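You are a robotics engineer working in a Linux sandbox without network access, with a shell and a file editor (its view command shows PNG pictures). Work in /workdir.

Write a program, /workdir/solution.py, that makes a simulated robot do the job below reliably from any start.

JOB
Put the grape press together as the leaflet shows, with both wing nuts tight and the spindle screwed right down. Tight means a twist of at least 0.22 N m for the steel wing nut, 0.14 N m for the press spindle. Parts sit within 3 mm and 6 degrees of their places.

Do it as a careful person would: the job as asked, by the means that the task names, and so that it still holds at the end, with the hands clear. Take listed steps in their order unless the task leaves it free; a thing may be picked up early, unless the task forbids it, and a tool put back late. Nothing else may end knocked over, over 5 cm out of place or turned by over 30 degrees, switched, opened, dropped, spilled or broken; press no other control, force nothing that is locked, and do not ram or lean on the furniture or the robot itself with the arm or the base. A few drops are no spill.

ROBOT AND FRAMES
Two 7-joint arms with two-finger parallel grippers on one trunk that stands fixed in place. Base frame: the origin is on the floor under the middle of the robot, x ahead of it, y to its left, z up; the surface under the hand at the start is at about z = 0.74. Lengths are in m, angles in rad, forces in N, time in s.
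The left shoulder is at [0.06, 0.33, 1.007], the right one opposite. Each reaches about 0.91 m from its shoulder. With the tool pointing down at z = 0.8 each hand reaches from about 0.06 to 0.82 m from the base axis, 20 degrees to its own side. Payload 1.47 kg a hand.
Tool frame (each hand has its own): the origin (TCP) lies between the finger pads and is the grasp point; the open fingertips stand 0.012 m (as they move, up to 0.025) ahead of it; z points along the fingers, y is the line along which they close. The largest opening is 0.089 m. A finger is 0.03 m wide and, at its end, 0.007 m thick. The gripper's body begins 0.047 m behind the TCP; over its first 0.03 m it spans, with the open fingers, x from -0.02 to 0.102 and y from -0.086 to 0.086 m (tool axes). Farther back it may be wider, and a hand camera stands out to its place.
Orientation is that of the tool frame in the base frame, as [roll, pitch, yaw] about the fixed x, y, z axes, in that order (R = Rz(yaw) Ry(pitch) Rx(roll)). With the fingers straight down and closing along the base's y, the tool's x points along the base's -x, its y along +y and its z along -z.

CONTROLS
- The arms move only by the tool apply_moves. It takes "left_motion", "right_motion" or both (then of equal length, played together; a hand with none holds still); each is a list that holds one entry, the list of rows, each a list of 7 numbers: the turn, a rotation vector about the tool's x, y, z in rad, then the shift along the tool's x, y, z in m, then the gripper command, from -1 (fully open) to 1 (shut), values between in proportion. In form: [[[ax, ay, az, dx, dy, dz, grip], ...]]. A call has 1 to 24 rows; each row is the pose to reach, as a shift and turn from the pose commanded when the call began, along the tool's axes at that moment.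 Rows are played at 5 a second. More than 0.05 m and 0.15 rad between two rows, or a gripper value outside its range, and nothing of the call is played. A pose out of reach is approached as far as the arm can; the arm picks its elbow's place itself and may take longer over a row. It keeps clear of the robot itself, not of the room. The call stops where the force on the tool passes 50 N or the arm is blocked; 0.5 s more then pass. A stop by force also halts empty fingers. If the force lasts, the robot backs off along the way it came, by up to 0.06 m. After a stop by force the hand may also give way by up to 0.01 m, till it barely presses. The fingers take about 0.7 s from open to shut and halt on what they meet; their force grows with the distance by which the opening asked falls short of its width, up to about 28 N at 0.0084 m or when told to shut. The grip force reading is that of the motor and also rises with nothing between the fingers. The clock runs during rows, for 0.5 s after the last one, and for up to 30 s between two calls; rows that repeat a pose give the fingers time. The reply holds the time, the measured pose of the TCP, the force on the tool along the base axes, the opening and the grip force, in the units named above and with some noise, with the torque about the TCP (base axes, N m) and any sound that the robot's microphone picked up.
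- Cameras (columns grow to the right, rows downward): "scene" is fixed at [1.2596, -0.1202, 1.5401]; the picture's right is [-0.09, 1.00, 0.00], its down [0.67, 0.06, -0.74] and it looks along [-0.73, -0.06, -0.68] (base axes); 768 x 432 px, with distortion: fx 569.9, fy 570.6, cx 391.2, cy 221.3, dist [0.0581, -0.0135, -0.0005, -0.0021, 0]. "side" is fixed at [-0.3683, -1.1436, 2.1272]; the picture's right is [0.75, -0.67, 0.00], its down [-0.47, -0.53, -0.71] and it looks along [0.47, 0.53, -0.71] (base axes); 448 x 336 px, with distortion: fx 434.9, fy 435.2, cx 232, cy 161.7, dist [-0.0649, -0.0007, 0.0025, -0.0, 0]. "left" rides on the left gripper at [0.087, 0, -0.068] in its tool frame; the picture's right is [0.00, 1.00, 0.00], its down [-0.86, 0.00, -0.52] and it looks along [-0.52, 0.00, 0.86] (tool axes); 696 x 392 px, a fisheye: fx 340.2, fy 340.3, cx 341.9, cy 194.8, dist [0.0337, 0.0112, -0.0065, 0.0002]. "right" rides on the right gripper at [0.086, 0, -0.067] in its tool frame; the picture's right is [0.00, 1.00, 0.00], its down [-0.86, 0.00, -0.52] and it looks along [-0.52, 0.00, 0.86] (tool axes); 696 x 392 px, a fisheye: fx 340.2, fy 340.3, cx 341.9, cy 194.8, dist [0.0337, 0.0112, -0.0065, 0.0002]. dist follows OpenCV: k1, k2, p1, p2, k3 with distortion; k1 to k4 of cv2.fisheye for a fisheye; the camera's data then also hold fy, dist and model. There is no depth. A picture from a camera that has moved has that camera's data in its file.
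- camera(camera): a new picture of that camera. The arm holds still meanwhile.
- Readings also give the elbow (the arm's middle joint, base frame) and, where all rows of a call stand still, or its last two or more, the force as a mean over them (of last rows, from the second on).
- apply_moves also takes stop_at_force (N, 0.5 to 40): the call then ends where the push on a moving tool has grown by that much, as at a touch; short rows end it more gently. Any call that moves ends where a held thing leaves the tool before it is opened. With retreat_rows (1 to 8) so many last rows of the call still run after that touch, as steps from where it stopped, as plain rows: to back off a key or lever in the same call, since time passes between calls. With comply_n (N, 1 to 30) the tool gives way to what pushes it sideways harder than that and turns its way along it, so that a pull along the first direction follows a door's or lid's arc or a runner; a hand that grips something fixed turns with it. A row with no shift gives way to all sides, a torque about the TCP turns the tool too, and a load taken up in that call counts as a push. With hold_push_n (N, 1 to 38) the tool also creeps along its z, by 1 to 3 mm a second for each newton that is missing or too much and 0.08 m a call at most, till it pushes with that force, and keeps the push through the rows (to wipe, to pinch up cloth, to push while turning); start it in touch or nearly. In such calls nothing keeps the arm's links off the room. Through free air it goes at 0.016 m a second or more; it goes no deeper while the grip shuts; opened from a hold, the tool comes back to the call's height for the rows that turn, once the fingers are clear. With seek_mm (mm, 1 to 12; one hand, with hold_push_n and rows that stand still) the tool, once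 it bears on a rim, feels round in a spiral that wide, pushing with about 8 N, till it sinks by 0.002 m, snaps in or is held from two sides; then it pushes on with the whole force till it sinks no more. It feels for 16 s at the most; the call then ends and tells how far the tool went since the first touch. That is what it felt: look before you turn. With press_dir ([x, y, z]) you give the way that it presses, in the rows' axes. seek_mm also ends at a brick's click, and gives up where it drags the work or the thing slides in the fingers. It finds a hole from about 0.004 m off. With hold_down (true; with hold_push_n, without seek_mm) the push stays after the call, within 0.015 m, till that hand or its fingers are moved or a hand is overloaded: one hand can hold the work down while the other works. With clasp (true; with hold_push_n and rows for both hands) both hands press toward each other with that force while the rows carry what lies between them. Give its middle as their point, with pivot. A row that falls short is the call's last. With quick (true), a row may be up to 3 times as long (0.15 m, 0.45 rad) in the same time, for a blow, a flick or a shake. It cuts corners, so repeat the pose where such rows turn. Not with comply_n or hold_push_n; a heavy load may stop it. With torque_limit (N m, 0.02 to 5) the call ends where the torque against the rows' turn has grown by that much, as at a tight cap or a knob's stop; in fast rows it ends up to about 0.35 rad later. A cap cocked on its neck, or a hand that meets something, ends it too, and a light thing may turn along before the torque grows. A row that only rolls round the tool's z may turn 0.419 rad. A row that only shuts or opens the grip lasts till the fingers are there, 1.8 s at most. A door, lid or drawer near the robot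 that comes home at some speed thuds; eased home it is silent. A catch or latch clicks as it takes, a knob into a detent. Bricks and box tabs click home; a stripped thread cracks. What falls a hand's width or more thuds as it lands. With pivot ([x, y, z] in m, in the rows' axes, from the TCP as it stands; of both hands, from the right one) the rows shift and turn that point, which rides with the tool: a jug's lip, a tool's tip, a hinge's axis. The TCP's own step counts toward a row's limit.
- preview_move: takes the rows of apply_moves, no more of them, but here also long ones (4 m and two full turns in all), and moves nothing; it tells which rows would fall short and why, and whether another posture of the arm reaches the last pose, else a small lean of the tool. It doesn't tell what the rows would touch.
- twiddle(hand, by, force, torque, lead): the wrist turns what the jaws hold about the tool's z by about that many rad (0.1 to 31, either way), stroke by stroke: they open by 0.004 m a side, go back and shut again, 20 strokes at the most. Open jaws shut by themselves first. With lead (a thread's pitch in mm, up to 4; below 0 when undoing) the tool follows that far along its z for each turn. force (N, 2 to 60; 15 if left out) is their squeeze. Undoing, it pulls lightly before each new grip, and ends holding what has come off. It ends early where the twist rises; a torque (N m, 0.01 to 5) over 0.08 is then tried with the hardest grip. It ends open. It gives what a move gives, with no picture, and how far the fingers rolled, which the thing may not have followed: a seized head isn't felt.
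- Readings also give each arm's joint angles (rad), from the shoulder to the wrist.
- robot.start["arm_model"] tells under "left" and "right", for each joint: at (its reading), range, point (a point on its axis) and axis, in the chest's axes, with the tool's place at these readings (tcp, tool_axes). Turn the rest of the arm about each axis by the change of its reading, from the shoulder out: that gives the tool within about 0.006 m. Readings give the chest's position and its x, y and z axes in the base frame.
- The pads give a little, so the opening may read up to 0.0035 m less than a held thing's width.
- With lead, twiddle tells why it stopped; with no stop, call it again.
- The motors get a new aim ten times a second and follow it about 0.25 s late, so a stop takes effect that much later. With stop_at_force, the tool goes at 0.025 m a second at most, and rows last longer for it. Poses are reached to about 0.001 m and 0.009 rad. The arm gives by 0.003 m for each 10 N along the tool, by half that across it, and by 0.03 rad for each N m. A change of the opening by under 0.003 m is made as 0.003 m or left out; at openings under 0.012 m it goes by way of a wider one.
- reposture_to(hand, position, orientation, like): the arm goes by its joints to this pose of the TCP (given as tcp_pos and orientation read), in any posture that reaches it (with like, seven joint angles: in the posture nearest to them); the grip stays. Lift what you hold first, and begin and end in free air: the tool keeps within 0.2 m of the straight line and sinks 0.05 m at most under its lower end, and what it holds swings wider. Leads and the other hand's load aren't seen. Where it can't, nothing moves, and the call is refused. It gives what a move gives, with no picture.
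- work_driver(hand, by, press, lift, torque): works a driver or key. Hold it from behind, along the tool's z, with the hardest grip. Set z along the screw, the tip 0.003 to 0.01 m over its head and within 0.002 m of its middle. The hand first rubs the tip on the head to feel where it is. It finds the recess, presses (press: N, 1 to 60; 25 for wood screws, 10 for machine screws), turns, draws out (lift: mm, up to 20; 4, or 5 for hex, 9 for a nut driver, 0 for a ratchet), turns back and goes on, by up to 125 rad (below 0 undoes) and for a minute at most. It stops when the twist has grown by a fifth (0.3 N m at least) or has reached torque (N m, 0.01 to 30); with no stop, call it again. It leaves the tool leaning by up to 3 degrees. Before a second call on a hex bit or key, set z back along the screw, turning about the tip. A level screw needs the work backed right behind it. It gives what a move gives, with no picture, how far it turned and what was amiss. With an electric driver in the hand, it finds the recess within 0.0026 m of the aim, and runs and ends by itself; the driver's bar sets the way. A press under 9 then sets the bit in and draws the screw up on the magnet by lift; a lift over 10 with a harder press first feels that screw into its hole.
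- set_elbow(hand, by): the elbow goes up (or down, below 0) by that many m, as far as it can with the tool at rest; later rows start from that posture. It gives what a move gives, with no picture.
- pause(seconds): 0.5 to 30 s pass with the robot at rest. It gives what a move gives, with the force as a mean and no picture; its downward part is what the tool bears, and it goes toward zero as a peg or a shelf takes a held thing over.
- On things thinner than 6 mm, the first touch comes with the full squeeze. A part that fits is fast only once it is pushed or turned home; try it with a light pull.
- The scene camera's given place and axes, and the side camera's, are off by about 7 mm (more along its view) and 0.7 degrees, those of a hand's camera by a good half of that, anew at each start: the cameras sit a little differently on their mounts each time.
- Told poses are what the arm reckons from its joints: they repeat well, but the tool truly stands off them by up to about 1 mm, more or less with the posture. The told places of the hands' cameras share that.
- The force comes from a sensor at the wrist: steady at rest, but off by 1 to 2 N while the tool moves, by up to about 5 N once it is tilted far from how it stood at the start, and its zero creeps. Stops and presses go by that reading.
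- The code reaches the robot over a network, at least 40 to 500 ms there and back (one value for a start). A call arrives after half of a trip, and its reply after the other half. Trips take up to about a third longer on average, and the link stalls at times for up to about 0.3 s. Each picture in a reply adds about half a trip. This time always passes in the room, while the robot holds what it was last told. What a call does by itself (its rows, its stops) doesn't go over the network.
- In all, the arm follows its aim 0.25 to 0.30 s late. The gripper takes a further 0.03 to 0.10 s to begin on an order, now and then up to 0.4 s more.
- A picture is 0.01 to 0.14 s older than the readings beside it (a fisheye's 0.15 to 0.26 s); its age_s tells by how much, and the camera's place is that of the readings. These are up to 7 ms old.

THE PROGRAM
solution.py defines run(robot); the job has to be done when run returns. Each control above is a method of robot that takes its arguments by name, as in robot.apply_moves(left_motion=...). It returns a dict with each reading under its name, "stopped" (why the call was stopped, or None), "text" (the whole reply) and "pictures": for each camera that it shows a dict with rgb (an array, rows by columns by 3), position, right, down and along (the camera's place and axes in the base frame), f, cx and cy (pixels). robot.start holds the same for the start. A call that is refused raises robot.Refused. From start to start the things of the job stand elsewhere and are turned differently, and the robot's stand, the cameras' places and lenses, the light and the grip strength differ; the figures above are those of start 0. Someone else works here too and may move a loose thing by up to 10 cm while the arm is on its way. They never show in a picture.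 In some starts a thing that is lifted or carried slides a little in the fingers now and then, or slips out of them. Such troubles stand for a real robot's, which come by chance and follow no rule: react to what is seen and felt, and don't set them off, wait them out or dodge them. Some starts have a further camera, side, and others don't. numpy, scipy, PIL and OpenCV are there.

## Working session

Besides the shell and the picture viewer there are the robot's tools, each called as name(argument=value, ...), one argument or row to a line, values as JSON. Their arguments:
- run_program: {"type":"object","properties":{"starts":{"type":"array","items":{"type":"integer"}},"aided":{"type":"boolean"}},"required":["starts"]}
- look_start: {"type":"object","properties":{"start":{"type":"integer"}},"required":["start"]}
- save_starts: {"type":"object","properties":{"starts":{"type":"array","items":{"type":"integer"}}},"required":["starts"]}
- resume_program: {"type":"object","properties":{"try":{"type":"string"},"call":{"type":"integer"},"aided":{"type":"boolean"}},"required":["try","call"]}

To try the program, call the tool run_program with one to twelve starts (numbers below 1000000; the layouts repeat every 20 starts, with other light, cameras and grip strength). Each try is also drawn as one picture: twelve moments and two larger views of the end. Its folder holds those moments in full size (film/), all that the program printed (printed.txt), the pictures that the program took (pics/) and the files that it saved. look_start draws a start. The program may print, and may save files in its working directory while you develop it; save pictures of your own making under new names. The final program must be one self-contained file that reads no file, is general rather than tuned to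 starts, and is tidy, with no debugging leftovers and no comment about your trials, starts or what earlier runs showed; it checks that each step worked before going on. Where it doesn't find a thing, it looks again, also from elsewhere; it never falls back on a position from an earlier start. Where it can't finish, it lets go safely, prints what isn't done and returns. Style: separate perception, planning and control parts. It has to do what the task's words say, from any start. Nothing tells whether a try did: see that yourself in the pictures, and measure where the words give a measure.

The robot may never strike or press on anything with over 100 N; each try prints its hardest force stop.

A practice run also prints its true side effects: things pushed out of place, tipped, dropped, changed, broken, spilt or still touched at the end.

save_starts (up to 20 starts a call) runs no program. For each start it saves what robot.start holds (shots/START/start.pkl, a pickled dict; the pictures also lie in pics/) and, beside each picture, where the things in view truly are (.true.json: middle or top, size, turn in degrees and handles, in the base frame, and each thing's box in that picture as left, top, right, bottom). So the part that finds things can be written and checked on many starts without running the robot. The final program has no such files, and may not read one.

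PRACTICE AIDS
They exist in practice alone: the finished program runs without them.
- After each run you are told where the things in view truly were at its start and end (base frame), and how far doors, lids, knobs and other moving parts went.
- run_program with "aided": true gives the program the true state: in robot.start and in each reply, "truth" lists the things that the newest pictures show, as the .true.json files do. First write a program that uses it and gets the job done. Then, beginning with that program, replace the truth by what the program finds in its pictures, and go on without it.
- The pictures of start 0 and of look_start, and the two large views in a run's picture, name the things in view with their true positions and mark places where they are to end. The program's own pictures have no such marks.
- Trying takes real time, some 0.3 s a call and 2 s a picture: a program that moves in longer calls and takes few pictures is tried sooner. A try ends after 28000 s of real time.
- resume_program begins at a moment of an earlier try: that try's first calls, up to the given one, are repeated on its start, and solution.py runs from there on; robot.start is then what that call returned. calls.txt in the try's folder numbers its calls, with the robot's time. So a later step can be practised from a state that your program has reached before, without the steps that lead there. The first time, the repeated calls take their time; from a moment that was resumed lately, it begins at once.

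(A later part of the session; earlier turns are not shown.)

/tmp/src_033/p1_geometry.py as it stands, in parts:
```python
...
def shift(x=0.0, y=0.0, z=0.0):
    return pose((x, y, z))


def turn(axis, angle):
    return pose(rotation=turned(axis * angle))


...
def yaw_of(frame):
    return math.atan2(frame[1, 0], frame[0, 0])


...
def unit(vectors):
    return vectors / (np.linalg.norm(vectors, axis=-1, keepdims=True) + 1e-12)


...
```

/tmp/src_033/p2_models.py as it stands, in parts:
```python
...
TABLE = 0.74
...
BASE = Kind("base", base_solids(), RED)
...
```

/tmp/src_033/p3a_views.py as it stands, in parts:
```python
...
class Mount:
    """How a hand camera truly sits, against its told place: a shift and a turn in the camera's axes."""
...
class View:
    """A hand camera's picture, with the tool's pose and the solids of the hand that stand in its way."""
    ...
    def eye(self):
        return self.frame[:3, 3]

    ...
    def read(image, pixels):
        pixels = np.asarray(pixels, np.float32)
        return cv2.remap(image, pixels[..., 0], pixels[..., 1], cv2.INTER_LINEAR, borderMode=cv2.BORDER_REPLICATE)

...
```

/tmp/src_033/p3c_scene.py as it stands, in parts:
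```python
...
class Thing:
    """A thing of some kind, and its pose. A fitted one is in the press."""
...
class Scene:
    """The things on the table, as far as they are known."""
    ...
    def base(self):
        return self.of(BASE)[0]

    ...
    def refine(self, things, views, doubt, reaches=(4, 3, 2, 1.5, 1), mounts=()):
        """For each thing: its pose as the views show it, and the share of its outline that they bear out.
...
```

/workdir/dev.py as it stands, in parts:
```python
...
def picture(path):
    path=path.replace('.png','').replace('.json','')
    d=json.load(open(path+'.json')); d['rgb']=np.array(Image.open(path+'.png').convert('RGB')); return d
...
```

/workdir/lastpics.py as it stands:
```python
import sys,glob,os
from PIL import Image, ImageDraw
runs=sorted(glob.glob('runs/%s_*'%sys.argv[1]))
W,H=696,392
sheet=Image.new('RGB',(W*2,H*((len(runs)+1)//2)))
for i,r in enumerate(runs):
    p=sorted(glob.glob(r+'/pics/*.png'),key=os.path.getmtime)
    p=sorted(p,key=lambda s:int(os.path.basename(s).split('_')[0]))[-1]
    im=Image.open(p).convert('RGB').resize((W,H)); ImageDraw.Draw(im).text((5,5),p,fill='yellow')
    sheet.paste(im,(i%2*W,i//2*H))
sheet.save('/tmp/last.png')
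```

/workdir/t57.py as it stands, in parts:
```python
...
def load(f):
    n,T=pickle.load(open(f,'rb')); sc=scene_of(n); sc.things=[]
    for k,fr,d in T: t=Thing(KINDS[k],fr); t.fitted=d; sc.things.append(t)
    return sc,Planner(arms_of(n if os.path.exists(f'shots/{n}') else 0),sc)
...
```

View /tmp/last.png

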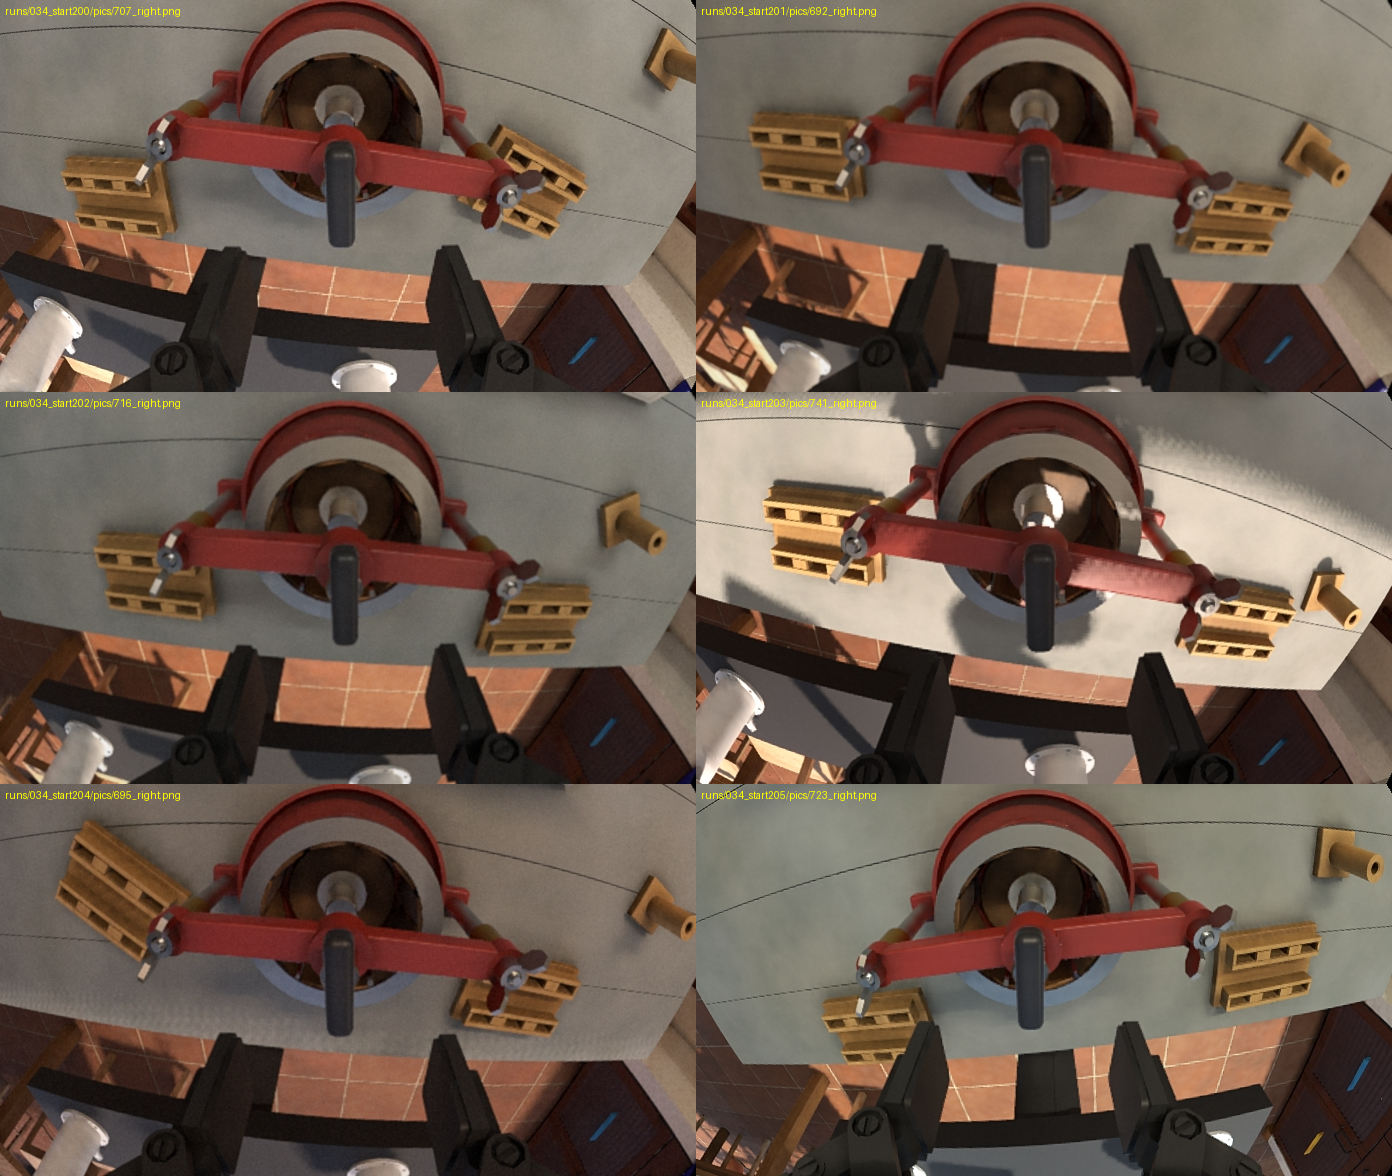

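run_program(
  starts=[206,207,208,209,210,211],
  aided=false,
)

```text
start 206: the program ran to its end; ended at 1891 s after 814 calls; force stops 0; side effects: none; picture: runs/035_start206/film.png
truly, at the start (base frame, m): oak stave middle [0.387, 0.264, 0.796], turned -86.0 degrees; oak stave middle [0.39, 0.216, 0.796], turned -86.0 degrees; oak stave middle [0.394, 0.168, 0.796], turned -86.0 degrees; oak stave middle [0.446, 0.268, 0.796], turned -86.0 degrees; oak stave middle [0.45, 0.22, 0.796], turned -86.0 degrees; oak stave middle [0.453, 0.173, 0.796], turned -86.0 degrees; oak stave middle [0.473, -0.299, 0.796], turned -77.0 degrees; oak stave middle [0.483, -0.346, 0.796], turned -77.0 degrees; oak stave middle [0.494, -0.393, 0.796], turned -77.0 degrees; oak stave middle [0.532, -0.286, 0.796], turned -77.0 degrees; oak stave middle [0.542, -0.333, 0.796], turned -77.0 degrees; oak stave middle [0.552, -0.38, 0.796], turned -77.0 degrees; pressing plate middle [0.757, 0.348, 0.773], turned 80.0 degrees; basket hoop middle [0.608, 0.176, 0.748], turned -92.0 degrees; press yoke middle [0.399, -0.025, 0.751], turned -90.0 degrees; brass collar middle [0.625, -0.287, 0.755], turned -172.0 degrees
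truly, at the end (base frame, m): oak stave middle [0.633, -0.073, 0.812], turned -109.0 degrees; oak stave middle [0.598, 0.002, 0.812], turned 161.0 degrees; oak stave middle [0.636, -0.042, 0.812], turned -79.0 degrees; oak stave middle [0.568, 0.004, 0.812], turned -169.0 degrees; oak stave middle [0.617, -0.097, 0.812], turned -139.0 degrees; oak stave middle [0.623, -0.015, 0.812], turned -49.0 degrees; oak stave middle [0.535, -0.091, 0.812], turned -49.0 degrees; oak stave middle [0.524, -0.035, 0.812], turned 71.0 degrees; oak stave middle [0.59, -0.111, 0.812], turned 11.0 degrees; oak stave middle [0.522, -0.065, 0.812], turned 101.0 degrees; oak stave middle [0.56, -0.108, 0.812], turned -19.0 degrees; oak stave middle [0.541, -0.01, 0.812], turned 41.0 degrees; pressing plate middle [0.579, -0.055, 0.803], turned 38.0 degrees; basket hoop middle [0.58, -0.053, 0.849], turned -160.0 degrees; press yoke middle [0.579, -0.053, 0.891], turned -94.0 degrees; brass collar middle [0.586, 0.052, 0.865], turned -130.0 degrees
Trouble: the stave slipped out of the fingers
Trouble: the fingers did not get hold of the collar
Trouble: the collar slipped out of the fingers
Trouble: the fingers did not get hold of the collar
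Trouble: the yoke slipped out of the fingers
Trouble: the wing nut slipped out of the fingers
The wing nut is tightened to 0.34 N m.
The wing nut is tightened to 0.36 N m.
Trouble: the spindle slipped out of the fingers
The spindle is tightened to 0.21 N m.
The press is put together.

start 207: the program ran to its end; ended at 1533 s after 652 calls; force stops 0; side effects: none; picture: runs/035_start207/film.png
truly, at the start (base frame, m): oak stave middle [0.482, 0.309, 0.796], turned -109.0 degrees; oak stave middle [0.466, 0.264, 0.796], turned -109.0 degrees; oak stave middle [0.451, 0.219, 0.796], turned -109.0 degrees; oak stave middle [0.539, 0.29, 0.796], turned -109.0 degrees; oak stave middle [0.523, 0.245, 0.796], turned -109.0 degrees; oak stave middle [0.508, 0.199, 0.796], turned -109.0 degrees; oak stave middle [0.475, -0.206, 0.796], turned -101.0 degrees; oak stave middle [0.466, -0.254, 0.796], turned -101.0 degrees; oak stave middle [0.458, -0.301, 0.796], turned -101.0 degrees; oak stave middle [0.534, -0.217, 0.796], turned -101.0 degrees; oak stave middle [0.525, -0.264, 0.796], turned -101.0 degrees; oak stave middle [0.516, -0.312, 0.796], turned -101.0 degrees; pressing plate middle [0.613, 0.449, 0.773], turned 66.0 degrees; basket hoop middle [0.659, 0.254, 0.748], turned -87.0 degrees; press yoke middle [0.464, 0.014, 0.751], turned -91.0 degrees; brass collar middle [0.813, -0.35, 0.755], turned -17.0 degrees
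truly, at the end (base frame, m): oak stave middle [0.666, 0.041, 0.812], turned 135.0 degrees; oak stave middle [0.681, -0.014, 0.812], turned -105.0 degrees; oak stave middle [0.666, -0.041, 0.812], turned -134.0 degrees; oak stave middle [0.639, 0.056, 0.812], turned 166.0 degrees; oak stave middle [0.569, -0.015, 0.812], turned 105.0 degrees; oak stave middle [0.609, 0.056, 0.812], turned -165.0 degrees; oak stave middle [0.681, 0.015, 0.812], turned -75.0 degrees; oak stave middle [0.61, -0.056, 0.812], turned -15.0 degrees; oak stave middle [0.569, 0.015, 0.812], turned -105.0 degrees; oak stave middle [0.64, -0.056, 0.812], turned -166.0 degrees; oak stave middle [0.584, -0.041, 0.812], turned -45.0 degrees; oak stave middle [0.584, 0.041, 0.812], turned -136.0 degrees; pressing plate middle [0.625, 0.0, 0.803], turned 23.0 degrees; basket hoop middle [0.625, 0.0, 0.849], turned -119.0 degrees; press yoke middle [0.626, 0.0, 0.891], turned -90.0 degrees; brass collar middle [0.625, -0.106, 0.865], turned 4.0 degrees
The wing nut is tightened to 0.34 N m.
The wing nut is tightened to 0.46 N m.
The spindle is tightened to 0.21 N m.
The press is put together.

start 208: the program ran to its end; ended at 1575 s after 644 calls; force stops 0; side effects: none; picture: runs/035_start208/film.png
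truly, at the start (base frame, m): oak stave middle [0.341, 0.125, 0.796], turned -94.0 degrees; oak stave middle [0.338, 0.077, 0.796], turned -94.0 degrees; oak stave middle [0.334, 0.029, 0.796], turned -94.0 degrees; oak stave middle [0.401, 0.121, 0.796], turned -94.0 degrees; oak stave middle [0.398, 0.073, 0.796], turned -94.0 degrees; oak stave middle [0.394, 0.025, 0.796], turned -94.0 degrees; oak stave middle [0.361, -0.346, 0.796], turned -88.0 degrees; oak stave middle [0.362, -0.394, 0.796], turned -88.0 degrees; oak stave middle [0.364, -0.442, 0.796], turned -88.0 degrees; oak stave middle [0.421, -0.344, 0.796], turned -88.0 degrees; oak stave middle [0.422, -0.392, 0.796], turned -88.0 degrees; oak stave middle [0.424, -0.44, 0.796], turned -88.0 degrees; pressing plate middle [0.434, 0.31, 0.773], turned -131.0 degrees; basket hoop middle [0.527, 0.078, 0.748], turned -102.0 degrees; press yoke middle [0.282, -0.196, 0.751], turned -91.0 degrees; brass collar middle [0.476, -0.41, 0.755], turned 172.0 degrees
truly, at the end (base frame, m): oak stave middle [0.53, -0.166, 0.812], turned -107.0 degrees; oak stave middle [0.49, -0.095, 0.812], turned 163.0 degrees; oak stave middle [0.53, -0.137, 0.812], turned -75.0 degrees; oak stave middle [0.514, -0.192, 0.812], turned -136.0 degrees; oak stave middle [0.488, -0.207, 0.812], turned -166.0 degrees; oak stave middle [0.516, -0.111, 0.812], turned -46.0 degrees; oak stave middle [0.458, -0.207, 0.812], turned -15.0 degrees; oak stave middle [0.418, -0.135, 0.812], turned 75.0 degrees; oak stave middle [0.46, -0.094, 0.812], turned 14.0 degrees; oak stave middle [0.418, -0.165, 0.812], turned 105.0 degrees; oak stave middle [0.432, -0.191, 0.812], turned -46.0 degrees; oak stave middle [0.434, -0.109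, 0.812], turned 45.0 degrees; pressing plate middle [0.474, -0.15, 0.803], turned -171.0 degrees; basket hoop middle [0.474, -0.152, 0.849], turned -87.0 degrees; press yoke middle [0.474, -0.151, 0.891], turned -91.0 degrees; brass collar middle [0.473, -0.257, 0.865], turned -166.0 degrees
The wing nut is tightened to 0.36 N m.
The wing nut is tightened to 0.35 N m.
Trouble: the wing nut is not seen in its place
The spindle is tightened to 0.22 N m.
The press is put together.

start 209: the program ran to its end; ended at 1498 s after 662 calls; force stops 0; side effects: none; picture: runs/035_start209/film.png
truly, at the start (base frame, m): oak stave middle [0.316, 0.168, 0.796], turned -86.0 degrees; oak stave middle [0.32, 0.12, 0.796], turned -86.0 degrees; oak stave middle [0.323, 0.072, 0.796], turned -86.0 degrees; oak stave middle [0.376, 0.172, 0.796], turned -86.0 degrees; oak stave middle [0.38, 0.124, 0.796], turned -86.0 degrees; oak stave middle [0.383, 0.076, 0.796], turned -86.0 degrees; oak stave middle [0.357, -0.302, 0.796], turned -115.0 degrees; oak stave middle [0.336, -0.345, 0.796], turned -115.0 degrees; oak stave middle [0.316, -0.389, 0.796], turned -115.0 degrees; oak stave middle [0.411, -0.328, 0.796], turned -115.0 degrees; oak stave middle [0.391, -0.371, 0.796], turned -115.0 degrees; oak stave middle [0.37, -0.415, 0.796], turned -115.0 degrees; pressing plate middle [0.474, 0.384, 0.773], turned 69.0 degrees; basket hoop middle [0.53, 0.177, 0.748], turned 79.0 degrees; press yoke middle [0.303, -0.125, 0.751], turned -87.0 degrees; brass collar middle [0.529, -0.298, 0.755], turned -63.0 degrees
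truly, at the end (base frame, m): oak stave middle [0.531, -0.114, 0.812], turned -105.0 degrees; oak stave middle [0.516, -0.059, 0.812], turned -45.0 degrees; oak stave middle [0.531, -0.085, 0.812], turned -75.0 degrees; oak stave middle [0.516, -0.141, 0.812], turned -134.0 degrees; oak stave middle [0.49, -0.156, 0.812], turned -164.0 degrees; oak stave middle [0.49, -0.044, 0.812], turned -16.0 degrees; oak stave middle [0.434, -0.059, 0.812], turned -135.0 degrees; oak stave middle [0.434, -0.141, 0.812], turned -45.0 degrees; oak stave middle [0.419, -0.115, 0.812], turned -74.0 degrees; oak stave middle [0.459, -0.044, 0.812], turned -165.0 degrees; oak stave middle [0.46, -0.156, 0.812], turned 166.0 degrees; oak stave middle [0.419, -0.085, 0.812], turned -105.0 degrees; pressing plate middle [0.475, -0.1, 0.803], turned 14.0 degrees; basket hoop middle [0.476, -0.101, 0.849], turned 60.0 degrees; press yoke middle [0.475, -0.099, 0.891], turned -90.0 degrees; brass collar middle [0.475, 0.006, 0.865], turned -26.0 degrees
The wing nut is tightened to 0.38 N m.
Trouble: the wing nut is not where it was
The wing nut is tightened to 0.47 N m.
The spindle is tightened to 0.22 N m.
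The press is put together.

start 210: the program ran to its end; ended at 1393 s after 654 calls; force stops 0; side effects: none; picture: runs/035_start210/film.png
truly, at the start (base frame, m): oak stave middle [0.394, 0.169, 0.796], turned -91.0 degrees; oak stave middle [0.393, 0.121, 0.796], turned -91.0 degrees; oak stave middle [0.393, 0.073, 0.796], turned -91.0 degrees; oak stave middle [0.454, 0.168, 0.796], turned -91.0 degrees; oak stave middle [0.453, 0.12, 0.796], turned -91.0 degrees; oak stave middle [0.453, 0.072, 0.796], turned -91.0 degrees; oak stave middle [0.447, -0.387, 0.796], turned -88.0 degrees; oak stave middle [0.449, -0.435, 0.796], turned -88.0 degrees; oak stave middle [0.451, -0.483, 0.796], turned -88.0 degrees; oak stave middle [0.507, -0.385, 0.796], turned -88.0 degrees; oak stave middle [0.509, -0.433, 0.796], turned -88.0 degrees; oak stave middle [0.511, -0.481, 0.796], turned -88.0 degrees; pressing plate middle [0.709, 0.27, 0.773], turned -8.0 degrees; basket hoop middle [0.62, 0.087, 0.748], turned -100.0 degrees; press yoke middle [0.411, -0.111, 0.751], turned -87.0 degrees; brass collar middle [0.511, -0.309, 0.755], turned 20.0 degrees
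truly, at the end (base frame, m): oak stave middle [0.631, -0.135, 0.812], turned -74.0 degrees; oak stave middle [0.616, -0.109, 0.812], turned 135.0 degrees; oak stave middle [0.59, -0.094, 0.812], turned 164.0 degrees; oak stave middle [0.631, -0.165, 0.812], turned -106.0 degrees; oak stave middle [0.616, -0.191, 0.812], turned -135.0 degrees; oak stave middle [0.59, -0.206, 0.812], turned -165.0 degrees; oak stave middle [0.534, -0.191, 0.812], turned -46.0 degrees; oak stave middle [0.56, -0.206, 0.812], turned -15.0 degrees; oak stave middle [0.56, -0.094, 0.812], turned 15.0 degrees; oak stave middle [0.519, -0.165, 0.812], turned 106.0 degrees; oak stave middle [0.519, -0.135, 0.812], turned 76.0 degrees; oak stave middle [0.534, -0.109, 0.812], turned 45.0 degrees; pressing plate middle [0.574, -0.15, 0.803], turned -42.0 degrees; basket hoop middle [0.576, -0.15, 0.849], turned -81.0 degrees; press yoke middle [0.575, -0.151, 0.891], turned -90.0 degrees; brass collar middle [0.575, -0.044, 0.865], turned 28.0 degrees
The wing nut is tightened to 0.38 N m.
The wing nut is tightened to 0.34 N m.
The spindle is tightened to 0.22 N m.
The press is put together.

start 211: the program ran to its end; ended at 1663 s after 750 calls; force stops 0; side effects: none; picture: runs/035_start211/film.png
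truly, at the start (base frame, m): oak stave middle [0.477, 0.097, 0.796], turned -85.0 degrees; oak stave middle [0.481, 0.05, 0.796], turned -85.0 degrees; oak stave middle [0.485, 0.002, 0.796], turned -85.0 degrees; oak stave middle [0.537, 0.102, 0.796], turned -85.0 degrees; oak stave middle [0.541, 0.054, 0.796], turned -85.0 degrees; oak stave middle [0.545, 0.006, 0.796], turned -85.0 degrees; oak stave middle [0.457, -0.423, 0.796], turned -99.0 degrees; oak stave middle [0.449, -0.47, 0.796], turned -99.0 degrees; oak stave middle [0.441, -0.518, 0.796], turned -99.0 degrees; oak stave middle [0.516, -0.433, 0.796], turned -99.0 degrees; oak stave middle [0.508, -0.48, 0.796], turned -99.0 degrees; oak stave middle [0.5, -0.527, 0.796], turned -99.0 degrees; pressing plate middle [0.573, 0.212, 0.773], turned 166.0 degrees; basket hoop middle [0.68, 0.015, 0.748], turned -88.0 degrees; press yoke middle [0.472, -0.212, 0.751], turned -88.0 degrees; brass collar middle [0.501, -0.364, 0.755], turned 162.0 degrees
truly, at the end (base frame, m): oak stave middle [0.681, -0.187, 0.812], turned 104.0 degrees; oak stave middle [0.666, -0.161, 0.812], turned 133.0 degrees; oak stave middle [0.64, -0.145, 0.812], turned 163.0 degrees; oak stave middle [0.68, -0.217, 0.812], turned -106.0 degrees; oak stave middle [0.665, -0.243, 0.812], turned -136.0 degrees; oak stave middle [0.639, -0.257, 0.812], turned -166.0 degrees; oak stave middle [0.569, -0.185, 0.812], turned 74.0 degrees; oak stave middle [0.584, -0.159, 0.812], turned 43.0 degrees; oak stave middle [0.608, -0.257, 0.812], turned -16.0 degrees; oak stave middle [0.568, -0.215, 0.812], turned 104.0 degrees; oak stave middle [0.583, -0.241, 0.812], turned -47.0 degrees; oak stave middle [0.611, -0.145,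 0.812], turned 14.0 degrees; pressing plate middle [0.624, -0.201, 0.803], turned 139.0 degrees; basket hoop middle [0.625, -0.2, 0.849], turned -47.0 degrees; press yoke middle [0.625, -0.2, 0.891], turned -91.0 degrees; brass collar middle [0.626, -0.095, 0.865], turned 170.0 degrees
Trouble: the collar slipped out of the fingers
Trouble: the fingers did not get hold of the wing nut
Trouble: the wing nut slipped out of the fingers
The wing nut is tightened to 0.34 N m.
Trouble: the wing nut slipped out of the fingers
The wing nut is tightened to 0.40 N m.
The spindle is tightened to 0.22 N m.
The press is put together.
```

```bash
cd /workdir; python3 lastpics.py 035
```

```text
(no output)
```

View /tmp/last.png

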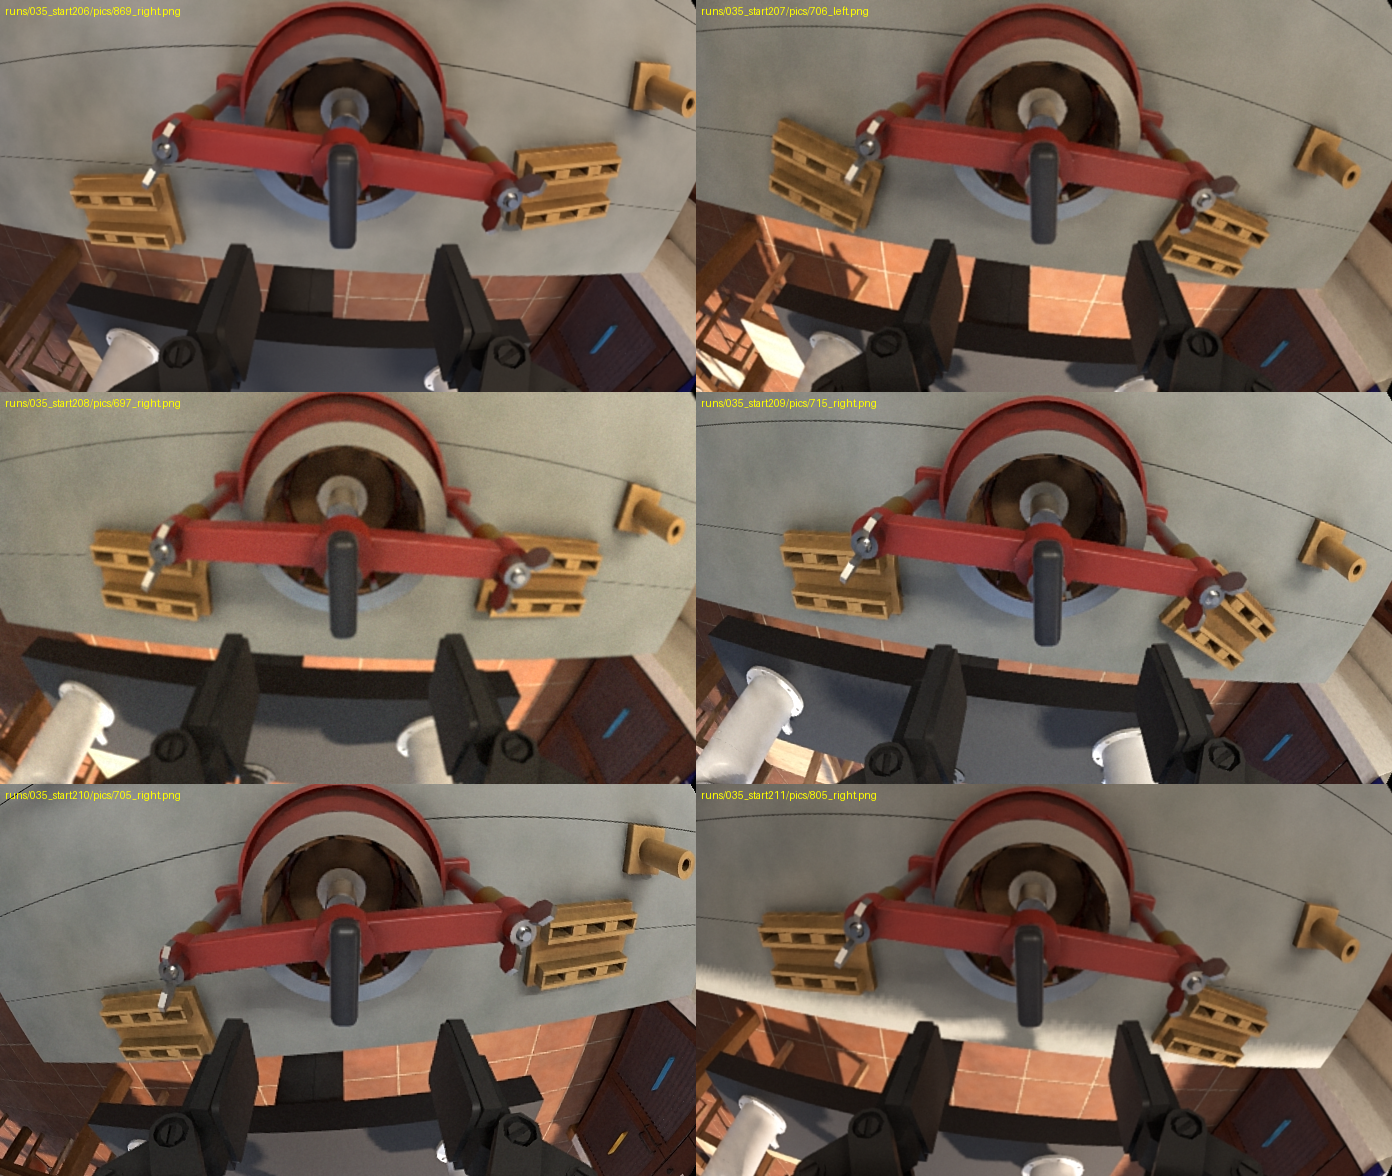

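View /workdir/runs/035_start206/film.png

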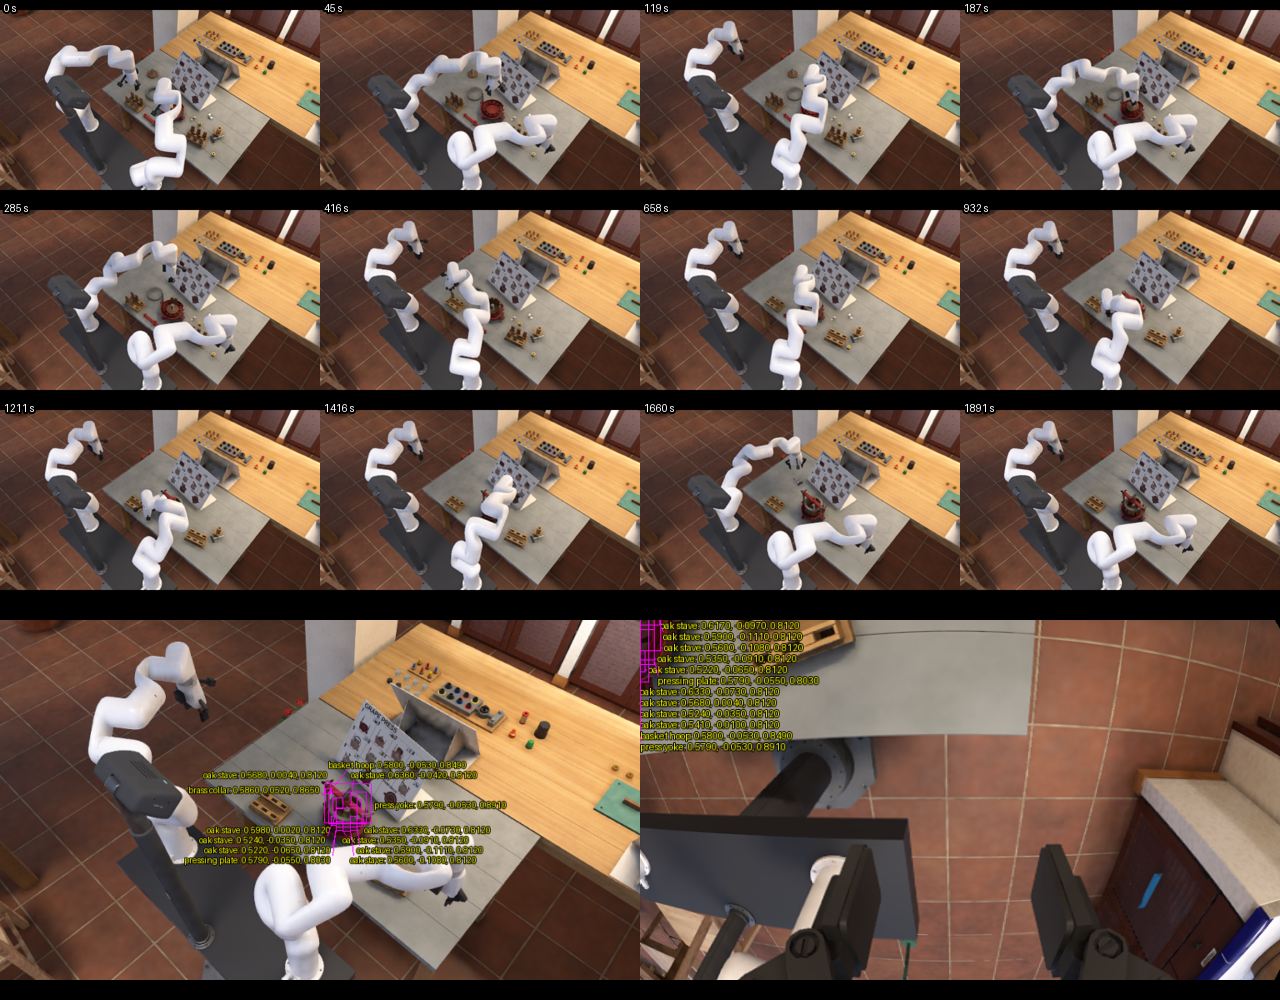

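```bash
cd /workdir; ls runs/035_start206/pics/*.png | wc -l; ls shots | head -30; ls shots/6 shots/6/pics 2>/dev/null; python3 - <<'E'
import json,glob
for f in glob.glob('shots/6/pics/*scene.true.json'):
    for t in json.load(open(f)): print(t if not isinstance(t,dict) else {k:v for k,v in t.items() if k in('name','middle','turn','turned')})
E
```

```text
169
0
1
10
11
12
13
14
15
16
17
18
19
2
3
4
5
6
7
8
9
shots/6:
pics
start.pkl

shots/6/pics:
000_left.json
000_left.png
000_left.true.json
000_right.json
000_right.png
000_right.true.json
000_scene.json
000_scene.png
000_scene.true.json
000_side.json
000_side.png
000_side.true.json
time_s
things
```

```bash
cd /workdir; python3 - <<'E'
import json
d=json.load(open('shots/6/pics/000_scene.true.json'))
for t in d['things'][:2]+d['things'][-3:]: print(t)
E
for f in runs/0[23]*_start*/printed.txt; do :; done; ls runs | tail -60 | tr '\n' ' '; cat dev.py | head -60
```

```text
{'name': 'oak stave', 'centre': [0.387, 0.264, 0.796], 'size': [0.024, 0.01, 0.085], 'yaw': -86.0, 'tilt': 0, 'foot_top_z': [0.754, 0.839], 'box': [529, 187, 548, 212]}
{'name': 'oak stave', 'centre': [0.39, 0.216, 0.796], 'size': [0.024, 0.01, 0.085], 'yaw': -86.0, 'tilt': 0, 'foot_top_z': [0.754, 0.839], 'box': [507, 183, 525, 206]}
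{'name': 'basket hoop', 'centre': [0.608, 0.176, 0.748], 'size': [0.141, 0.141, 0.016], 'yaw': -92.0, 'tilt': 0, 'foot_top_z': [0.74, 0.756], 'box': [430, 252, 501, 316]}
{'name': 'press yoke', 'centre': [0.399, -0.025, 0.751], 'size': [0.24, 0.034, 0.022], 'yaw': -90.0, 'tilt': 0, 'foot_top_z': [0.74, 0.762], 'box': [364, 168, 459, 206]}
{'name': 'brass collar', 'centre': [0.625, -0.287, 0.755], 'size': [0.022, 0.022, 0.03], 'yaw': -172.0, 'tilt': 0, 'foot_top_z': [0.74, 0.77], 'box': [257, 211, 270, 228]}
026_start16 026_start17 026_start18 026_start19 027_start0 027_start16 027_start17 027_start2 028_start100 028_start101 028_start102 028_start103 028_start104 028_start105 028_start106 028_start107 029_start121 029_start127 029_start128 029_start129 029_start130 029_start131 029_start136 029_start137 030_start21 030_start22 030_start29 030_start33 030_start34 030_start35 031_start43 031_start45 031_start48 031_start52 031_start56 031_start58 032_start43 032_start45 032_start48 032_start52 032_start56 032_start58 033_start43 033_start45 033_start48 033_start52 033_start56 033_start58 034_start200 034_start201 034_start202 034_start203 034_start204 034_start205 035_start206 035_start207 035_start208 035_start209 035_start210 035_start211 """dev helpers: loads the src parts into this namespace"""
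import glob, json, pickle, os, sys, time
from PIL import Image, ImageDraw
for _f in sorted(glob.glob('/workdir/src/p*.py')):
    exec(compile(open(_f).read(), _f, 'exec'))
def note(*w): print(*w)
_vi=View.__init__
def _vinit(s,p,*a): _vi(s,p,*a); s.rgb=np.asarray(p['rgb'],np.uint8)
View.__init__=_vinit
np.set_printoptions(precision=4, suppress=True, linewidth=160)
def br(a,g=0.7): return (255*(np.asarray(a)/255.)**g).astype(np.uint8)
def sheet(ims,cols,path='v/a.png'):
    ims=[Image.fromarray(i) if isinstance(i,np.ndarray) else i for i in ims]
    w=max(i.width for i in ims);h=max(i.height for i in ims)
    W=Image.new('RGB',(w*cols,h*((len(ims)+cols-1)//cols)))
    for k,i in enumerate(ims): W.paste(i,((k%cols)*w,(k//cols)*h))
    W.save(path)
def picture(path):
    path=path.replace('.png','').replace('.json','')
    d=json.load(open(path+'.json')); d['rgb']=np.array(Image.open(path+'.png').convert('RGB')); return d
def draw(view,bodies,k=3,size=None,g=0.7,pad=12,dots=True):
    uv=[view.project(carry(b.seen_frame(view),b.outline(view)[0])) for b in bodies]
    allp=np.concatenate(uv)
    if len(allp)==0: allp=np.array([[0,0],[695,391]])
    lo=(allp.min(0)-pad).astype(int); hi=(allp.max(0)+pad).astype(int)
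    if size:
        c=(lo+hi)/2; h=int(max(hi-lo)/2); lo=(c-h).astype(int); hi=lo+2*h; k=size/(2*h)
    im=Image.fromarray(br(view.rgb,g)).crop((*lo,*hi)); im=im.resize((int(round(im.width*k)),int(round(im.height*k))),Image.BICUBIC); d=ImageDraw.Draw(im)
    if dots:
      for i,p in enumerate(uv):
        for u,v in (p-lo+0.5)*k: d.rectangle((u-0.5,v-0.5,u+0.5,v+0.5),fill=[(0,255,0),(0,255,255),(255,255,0),(255,0,255)][i%4])
    return im
def energy(solids,frames_views,step=0.0015):
    "sum of edge contrast on the model's outline"
    tot=0;n=0
    for frame,v in frames_views:
        b=Body(solids,frame,np.ones(6),step=step); P,T=b.outline(v)
        if not len(P): continue
        P=carry(frame,P);T=T@frame[:3,:3].T
        a=v.project(P); nn=unit(v.project(P+1e-4*T)-a)[:,::-1]*(1,-1)
        ch=(v.read(v.tone,(a+nn*0.7)[None])-v.read(v.tone,(a-nn*0.7)[None]))[0]
        m=ch.mean(-1); c=np.sqrt(m**2+3*np.sum((ch-m[:,None])**2,-1))
        tot+=np.sum(c/(c+0.3)); n+=len(c)
    return tot/max(n,1)
def tune(make,dims,frames_views,span=0.002,rounds=2,keys=None):
    "coordinate search of dimensions"
    dims=dict(dims)
    for r in range(rounds):
        for k in keys or dims:
            xs=dims[k]+np.linspace(-span,span,9)/(1+2*r)
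            e=np.array([energy(make(**{**dims,k:x}),frames_views) for x in xs]); i=int(e.argmax())
            x=xs[i]
            if 0<i<8: x+=(xs[1]-xs[0])*0.5*(e[i-1]-e[i+1])/(e[i-1]-2*e[i]+e[i+1])
            dims[k]=round(float(x),5)
    return dims
def readlog(run):
    out=[]; f=open(f'{run}/log.pkl','rb')
    while True:
        try: out.append(pickle.load(f))
        except EOFError: break
```

```bash
cd /workdir; sed -n 1,60p src/p3a_views.py; cat runs/035_start206/pics/020_left.json 2>/dev/null | head -c 600; ls runs/035_start206/pics | head -8
```

```text
# ======================================================================================================================
# Perception: pictures, and the fitting of models to their edges
# ======================================================================================================================

class Mount:
    """How a hand camera truly sits, against its told place: a shift and a turn in the camera's axes."""

    def __init__(self):
        self.error = np.zeros(6)
        self.doubt = np.array([0.005, 0.005, 0.008, 0.008, 0.008, 0.008])


def told_place(picture):
    left, _, right = np.linalg.svd(np.array([picture["right"], picture["down"], picture["along"]], float).T)
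    return pose(picture["position"], left @ right)


class View:
    """A hand camera's picture, with the tool's pose and the solids of the hand that stand in its way."""

    def __init__(self, picture, mount, tool, screens):
        self.mount, self.tool, self.screens = mount, tool, screens
        self.told = told_place(picture)
        self.focal = np.array([picture["f"], picture["fy"]], float)
        self.middle = np.array([picture["cx"], picture["cy"]], float)
        self.lens = np.r_[1.0, picture["dist"]][::-1]
        self.tone = cv2.GaussianBlur(np.log(np.asarray(picture["rgb"], np.float32) + 12), (0, 0), 0.6)
        self.size = np.array(self.tone.shape[1::-1])

    @property
    def frame(self):
        return self.told @ pose(self.mount.error[:3], turned(self.mount.error[3:]))

    @property
    def eye(self):
        return self.frame[:3, 3]

    def project(self, points):
        local = carry(inverse(self.frame), points)
        radius = np.hypot(local[..., 0], local[..., 1]) + 1e-12
        angle = np.minimum(np.arctan2(radius, local[..., 2]), 1.4)
        return local[..., :2] * (angle * np.polyval(self.lens, angle ** 2) / radius)[..., None] * self.focal + self.middle

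    def inside(self, pixels, margin=4):
        return (np.all((pixels > margin) & (pixels < self.size - 1 - margin), -1)
                & (np.linalg.norm(pixels - self.middle, axis=-1) < 375))

    @staticmethod
    def read(image, pixels):
        pixels = np.asarray(pixels, np.float32)
        return cv2.remap(image, pixels[..., 0], pixels[..., 1], cv2.INTER_LINEAR, borderMode=cv2.BORDER_REPLICATE)

    def find_edges(self, pixels, normals, reach):
        """Along each normal, the offset in pixels of the likeliest edge within reach, and its contrast."""
        steps = np.arange(-reach - 1.5, reach + 1.6, 0.5)
        tangents = normals[:, ::-1] * (1, -1)
        line = pixels[:, None] + steps[None, :, None] * normals[:, None]
        profile = sum(self.read(self.tone, line + side * tangents[:, None]) for side in (-1.2, 0, 1.2)) / 3
{"position": [0.5607, 0.2883, 1.1119], "right": [-1.0, -0.0003, -0.0019], "down": [-0.0013, 0.8558, 0.5173], "along": [0.0015, 0.5173, -0.8558], "f": 340.2, "cx": 341.9, "cy": 194.8, "fy": 340.3, "dist": [0.0337, 0.0112, -0.0065, 0.0002], "model": "fisheye", "age_s": 0.194}000_left.json
000_left.png
000_right.json
000_right.png
000_scene.json
000_scene.png
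000_side.json
000_side.png
```

```bash
cd /workdir; cat > t69.py <<'E'
exec(open('dev.py').read())
run=sys.argv[1]; x,y=map(float,sys.argv[2:4])
ps=sorted(glob.glob(run+'/pics/*_left.png')+glob.glob(run+'/pics/*_right.png'))
sc=Scene([Thing(BASE,shift(x,y,TABLE))])
for p in ps:
    pic=picture(p); v=View(pic,Mount(),np.eye(4),[])
    d=sc.base.middle-v.eye
    if np.linalg.norm(d)>0.33 or unit(d)@v.told[:3,2]<0.8: continue
    best=None
    for yaw in (0,-0.07):
        sc.base.frame=shift(x,y,TABLE)@turn(Z,yaw)
        f,s=sc.refine([sc.base],[v],(0.008,0.008,0.005,0.005,0.005,0.03),(8,6,4,3,2,1.5,1))[0]
        if best is None or s>best[1]: best=f,s
    f,s=best
    print(os.path.basename(p),'%.2f'%s,(1000*(f[:3,3]-(x,y,TABLE))).round(1),'%.1f'%np.degrees(yaw_of(f)))
E
timeout 500 python3 t69.py runs/035_start206 0.575 -0.05
```

```text
010_left.png 0.81 [-1.   7.8  7.9] 0.0
028_left.png 0.83 [ 0.5 -6.9  8. ] -0.2
053_right.png 0.86 [-0.5 -0.1 -2.9] -0.0
057_right.png 0.83 [-1.5  3.1 -3.2] -0.2
060_right.png 0.84 [-1.9 -0.2 -2.9] -0.1
062_right.png 0.84 [ 1.2  1.1 -2.8] 0.0
069_left.png 0.58 [-3.2 -1.5  3.5] -2.4
071_left.png 0.58 [ 3.8 -2.2  6.5] -1.0
074_left.png 0.64 [0.7 3.5 3.6] -0.0
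083_left.png 0.41 [ 2.  -0.8  1.6] -2.7
087_left.png 0.54 [ 2.5 -1.3  0.5] -1.2
098_left.png 0.72 [-2.6 -4.4  4.1] -0.9
102_left.png 0.73 [-0.2  7.5  7.4] 0.4
111_left.png 0.64 [ 2.1 -3.2  2.7] -0.4
116_left.png 0.63 [ 0.9 -3.9  4.6] -0.0
124_left.png 0.54 [ 3.2 -3.3  5.2] -2.0
128_left.png 0.56 [ 3.8 -2.4  3.7] -0.7
140_right.png 0.75 [-0.7 -0.5 -2.9] -0.2
146_right.png 0.75 [-1.   0.1 -2.6] -0.4
154_right.png 0.77 [-2.6  1.2 -2.8] 0.0
158_right.png 0.75 [-2.7  1.4 -3.1] 0.0
166_right.png 0.70 [-1.5 -0.3 -3.3] -0.2
170_right.png 0.75 [-2.2 -0.3 -3.6] -0.0
178_right.png 0.73 [-2.6  0.3 -2.9] -0.1
182_right.png 0.72 [-2.6  0.2 -2.9] -0.0
190_right.png 0.67 [-1.7  0.5 -3.4] -0.1
194_right.png 0.69 [-2.   0.4 -3.1] -0.1
202_right.png 0.69 [-1.7 -0.2 -2.8] -0.2
206_right.png 0.68 [-1.8 -0.5 -3.1] -0.2
214_right.png 0.62 [-1.8  1.  -3.6] -0.1
218_right.png 0.63 [-1.9  0.9 -3.9] -0.0
227_right.png 0.63 [-0.5 -0.7 -2.8] 0.0
231_right.png 0.62 [-0.9 -1.1 -3.5] -0.0
240_right.png 0.60 [-2.1  1.7 -3.2] 0.2
244_right.png 0.62 [-2.7  2.2 -3.6] 0.1
253_right.png 0.55 [ 0.6 -0.5 -2.7] -0.3
257_right.png 0.55 [ 0.2 -0.3 -3.4] -0.2
267_left.png 0.38 [ 2.4 -0.9  1.3] -0.6
271_left.png 0.41 [ 1.9 -3.6  3.2] -0.6
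293_right.png 0.52 [-1.5  0.  -2.8] -0.1
299_right.png 0.49 [-1.9 -0.2 -2.5] -0.0
309_right.png 0.54 [-0.6  2.8 -2.9] 0.2
311_right.png 0.51 [-2.1  0.4 -3.7] 0.0
314_right.png 0.58 [ 0.9  0.5 -2.2] -0.2
317_right.png 0.41 [ 4.4  3.7 -0.9] -5.9
321_right.png 0.55 [ 3.4 -0.6 -3.1] -3.8
323_right.png 0.41 [ 1.  -0.  -2.5] -4.1
345_right.png 0.36 [ 1.5 -1.6 -0.4] -0.9
351_right.png 0.42 [ 2.1 -3.4 -2.8] -4.2
372_right.png 0.48 [ 3.1 -2.1 -2.2] -3.5
379_right.png 0.29 [ 0.7 -1.2 -0.7] -4.6
383_right.png 0.31 [ 0.5 -0.8 -1.8] -6.4
387_right.png 0.48 [ 3.7  0.1 -3.2] -3.8
389_right.png 0.46 [ 0.6 -3.3 -0.9] -3.6
398_right.png 0.50 [ 4.9 -4.1 -1.8] -4.4
414_left.png 0.41 [ 8.8 -4.  -5.5] -0.5
428_right.png 0.41 [ 0.7 -2.8 -1.6] -5.1
432_right.png 0.44 [ 1.3 -2.8 -3.3] -4.2
436_left.png 0.36 [ 2.5 -0.1  2.4] -3.2
534_left.png 0.35 [-2.2 -2.2 -5.1] -5.1
573_right.png 0.39 [ 0.3 -2.9  0.9] -3.7
577_right.png 0.40 [ 0.9 -2.5 -0.9] -4.0
579_right.png 0.39 [ 0.7 -3.1 -0. ] -3.8
678_right.png 0.44 [ 0.1 -2.3  1.1] -3.5
697_left.png 0.32 [  4.8  -0.9 -11.3] 3.3
699_left.png 0.34 [-0.4 -1.  -3.3] -1.5
702_left.png 0.47 [3.  3.1 6.2] -4.7
706_right.png 0.37 [ 3.6 -1.3 -1.6] -3.1
708_right.png 0.40 [ 0.4 -4.2 -7.5] -5.7
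713_right.png 0.49 [ 4.1 -2.6 -4.6] -4.3
722_left.png 0.44 [ 2.   0.8 -2.1] -0.4
736_left.png 0.33 [ 2.6 -3.3  0.1] -4.1
756_right.png 0.41 [ 3.6 -3.8 -3.2] -3.7
793_right.png 0.27 [-0.1 -0.1 -2.3] 1.4
797_right.png 0.23 [ 3.4  2.3 -0.5] -4.6
801_right.png 0.46 [ 5.1 -3.4 -3.2] -3.8
803_right.png 0.43 [ 1.5 -2.9 -2.5] -3.9
869_right.png 0.43 [ 1.3 -3.1 -2. ] -3.8
```

```bash
cd /workdir; python3 - <<'E'
from PIL import Image, ImageDraw
import glob,os
ps=[p for p in sorted(glob.glob('runs/035_start206/pics/*.png')) if 299<=int(os.path.basename(p)[:3])<=345]
print([os.path.basename(p) for p in ps])
ps=ps[:12]
W,H=464,261
s=Image.new('RGB',(W*3,H*4))
for i,p in enumerate(ps):
    im=Image.open(p).convert('RGB').resize((W,H)); ImageDraw.Draw(im).text((4,4),os.path.basename(p),fill='yellow'); s.paste(im,(i%3*W,i//3*H))
s.save('/tmp/a.png')
E
```

```text
['299_right.png', '301_right.png', '309_right.png', '311_right.png', '314_right.png', '317_right.png', '321_right.png', '323_right.png', '325_right.png', '328_right.png', '334_right.png', '340_right.png', '345_right.png']
```

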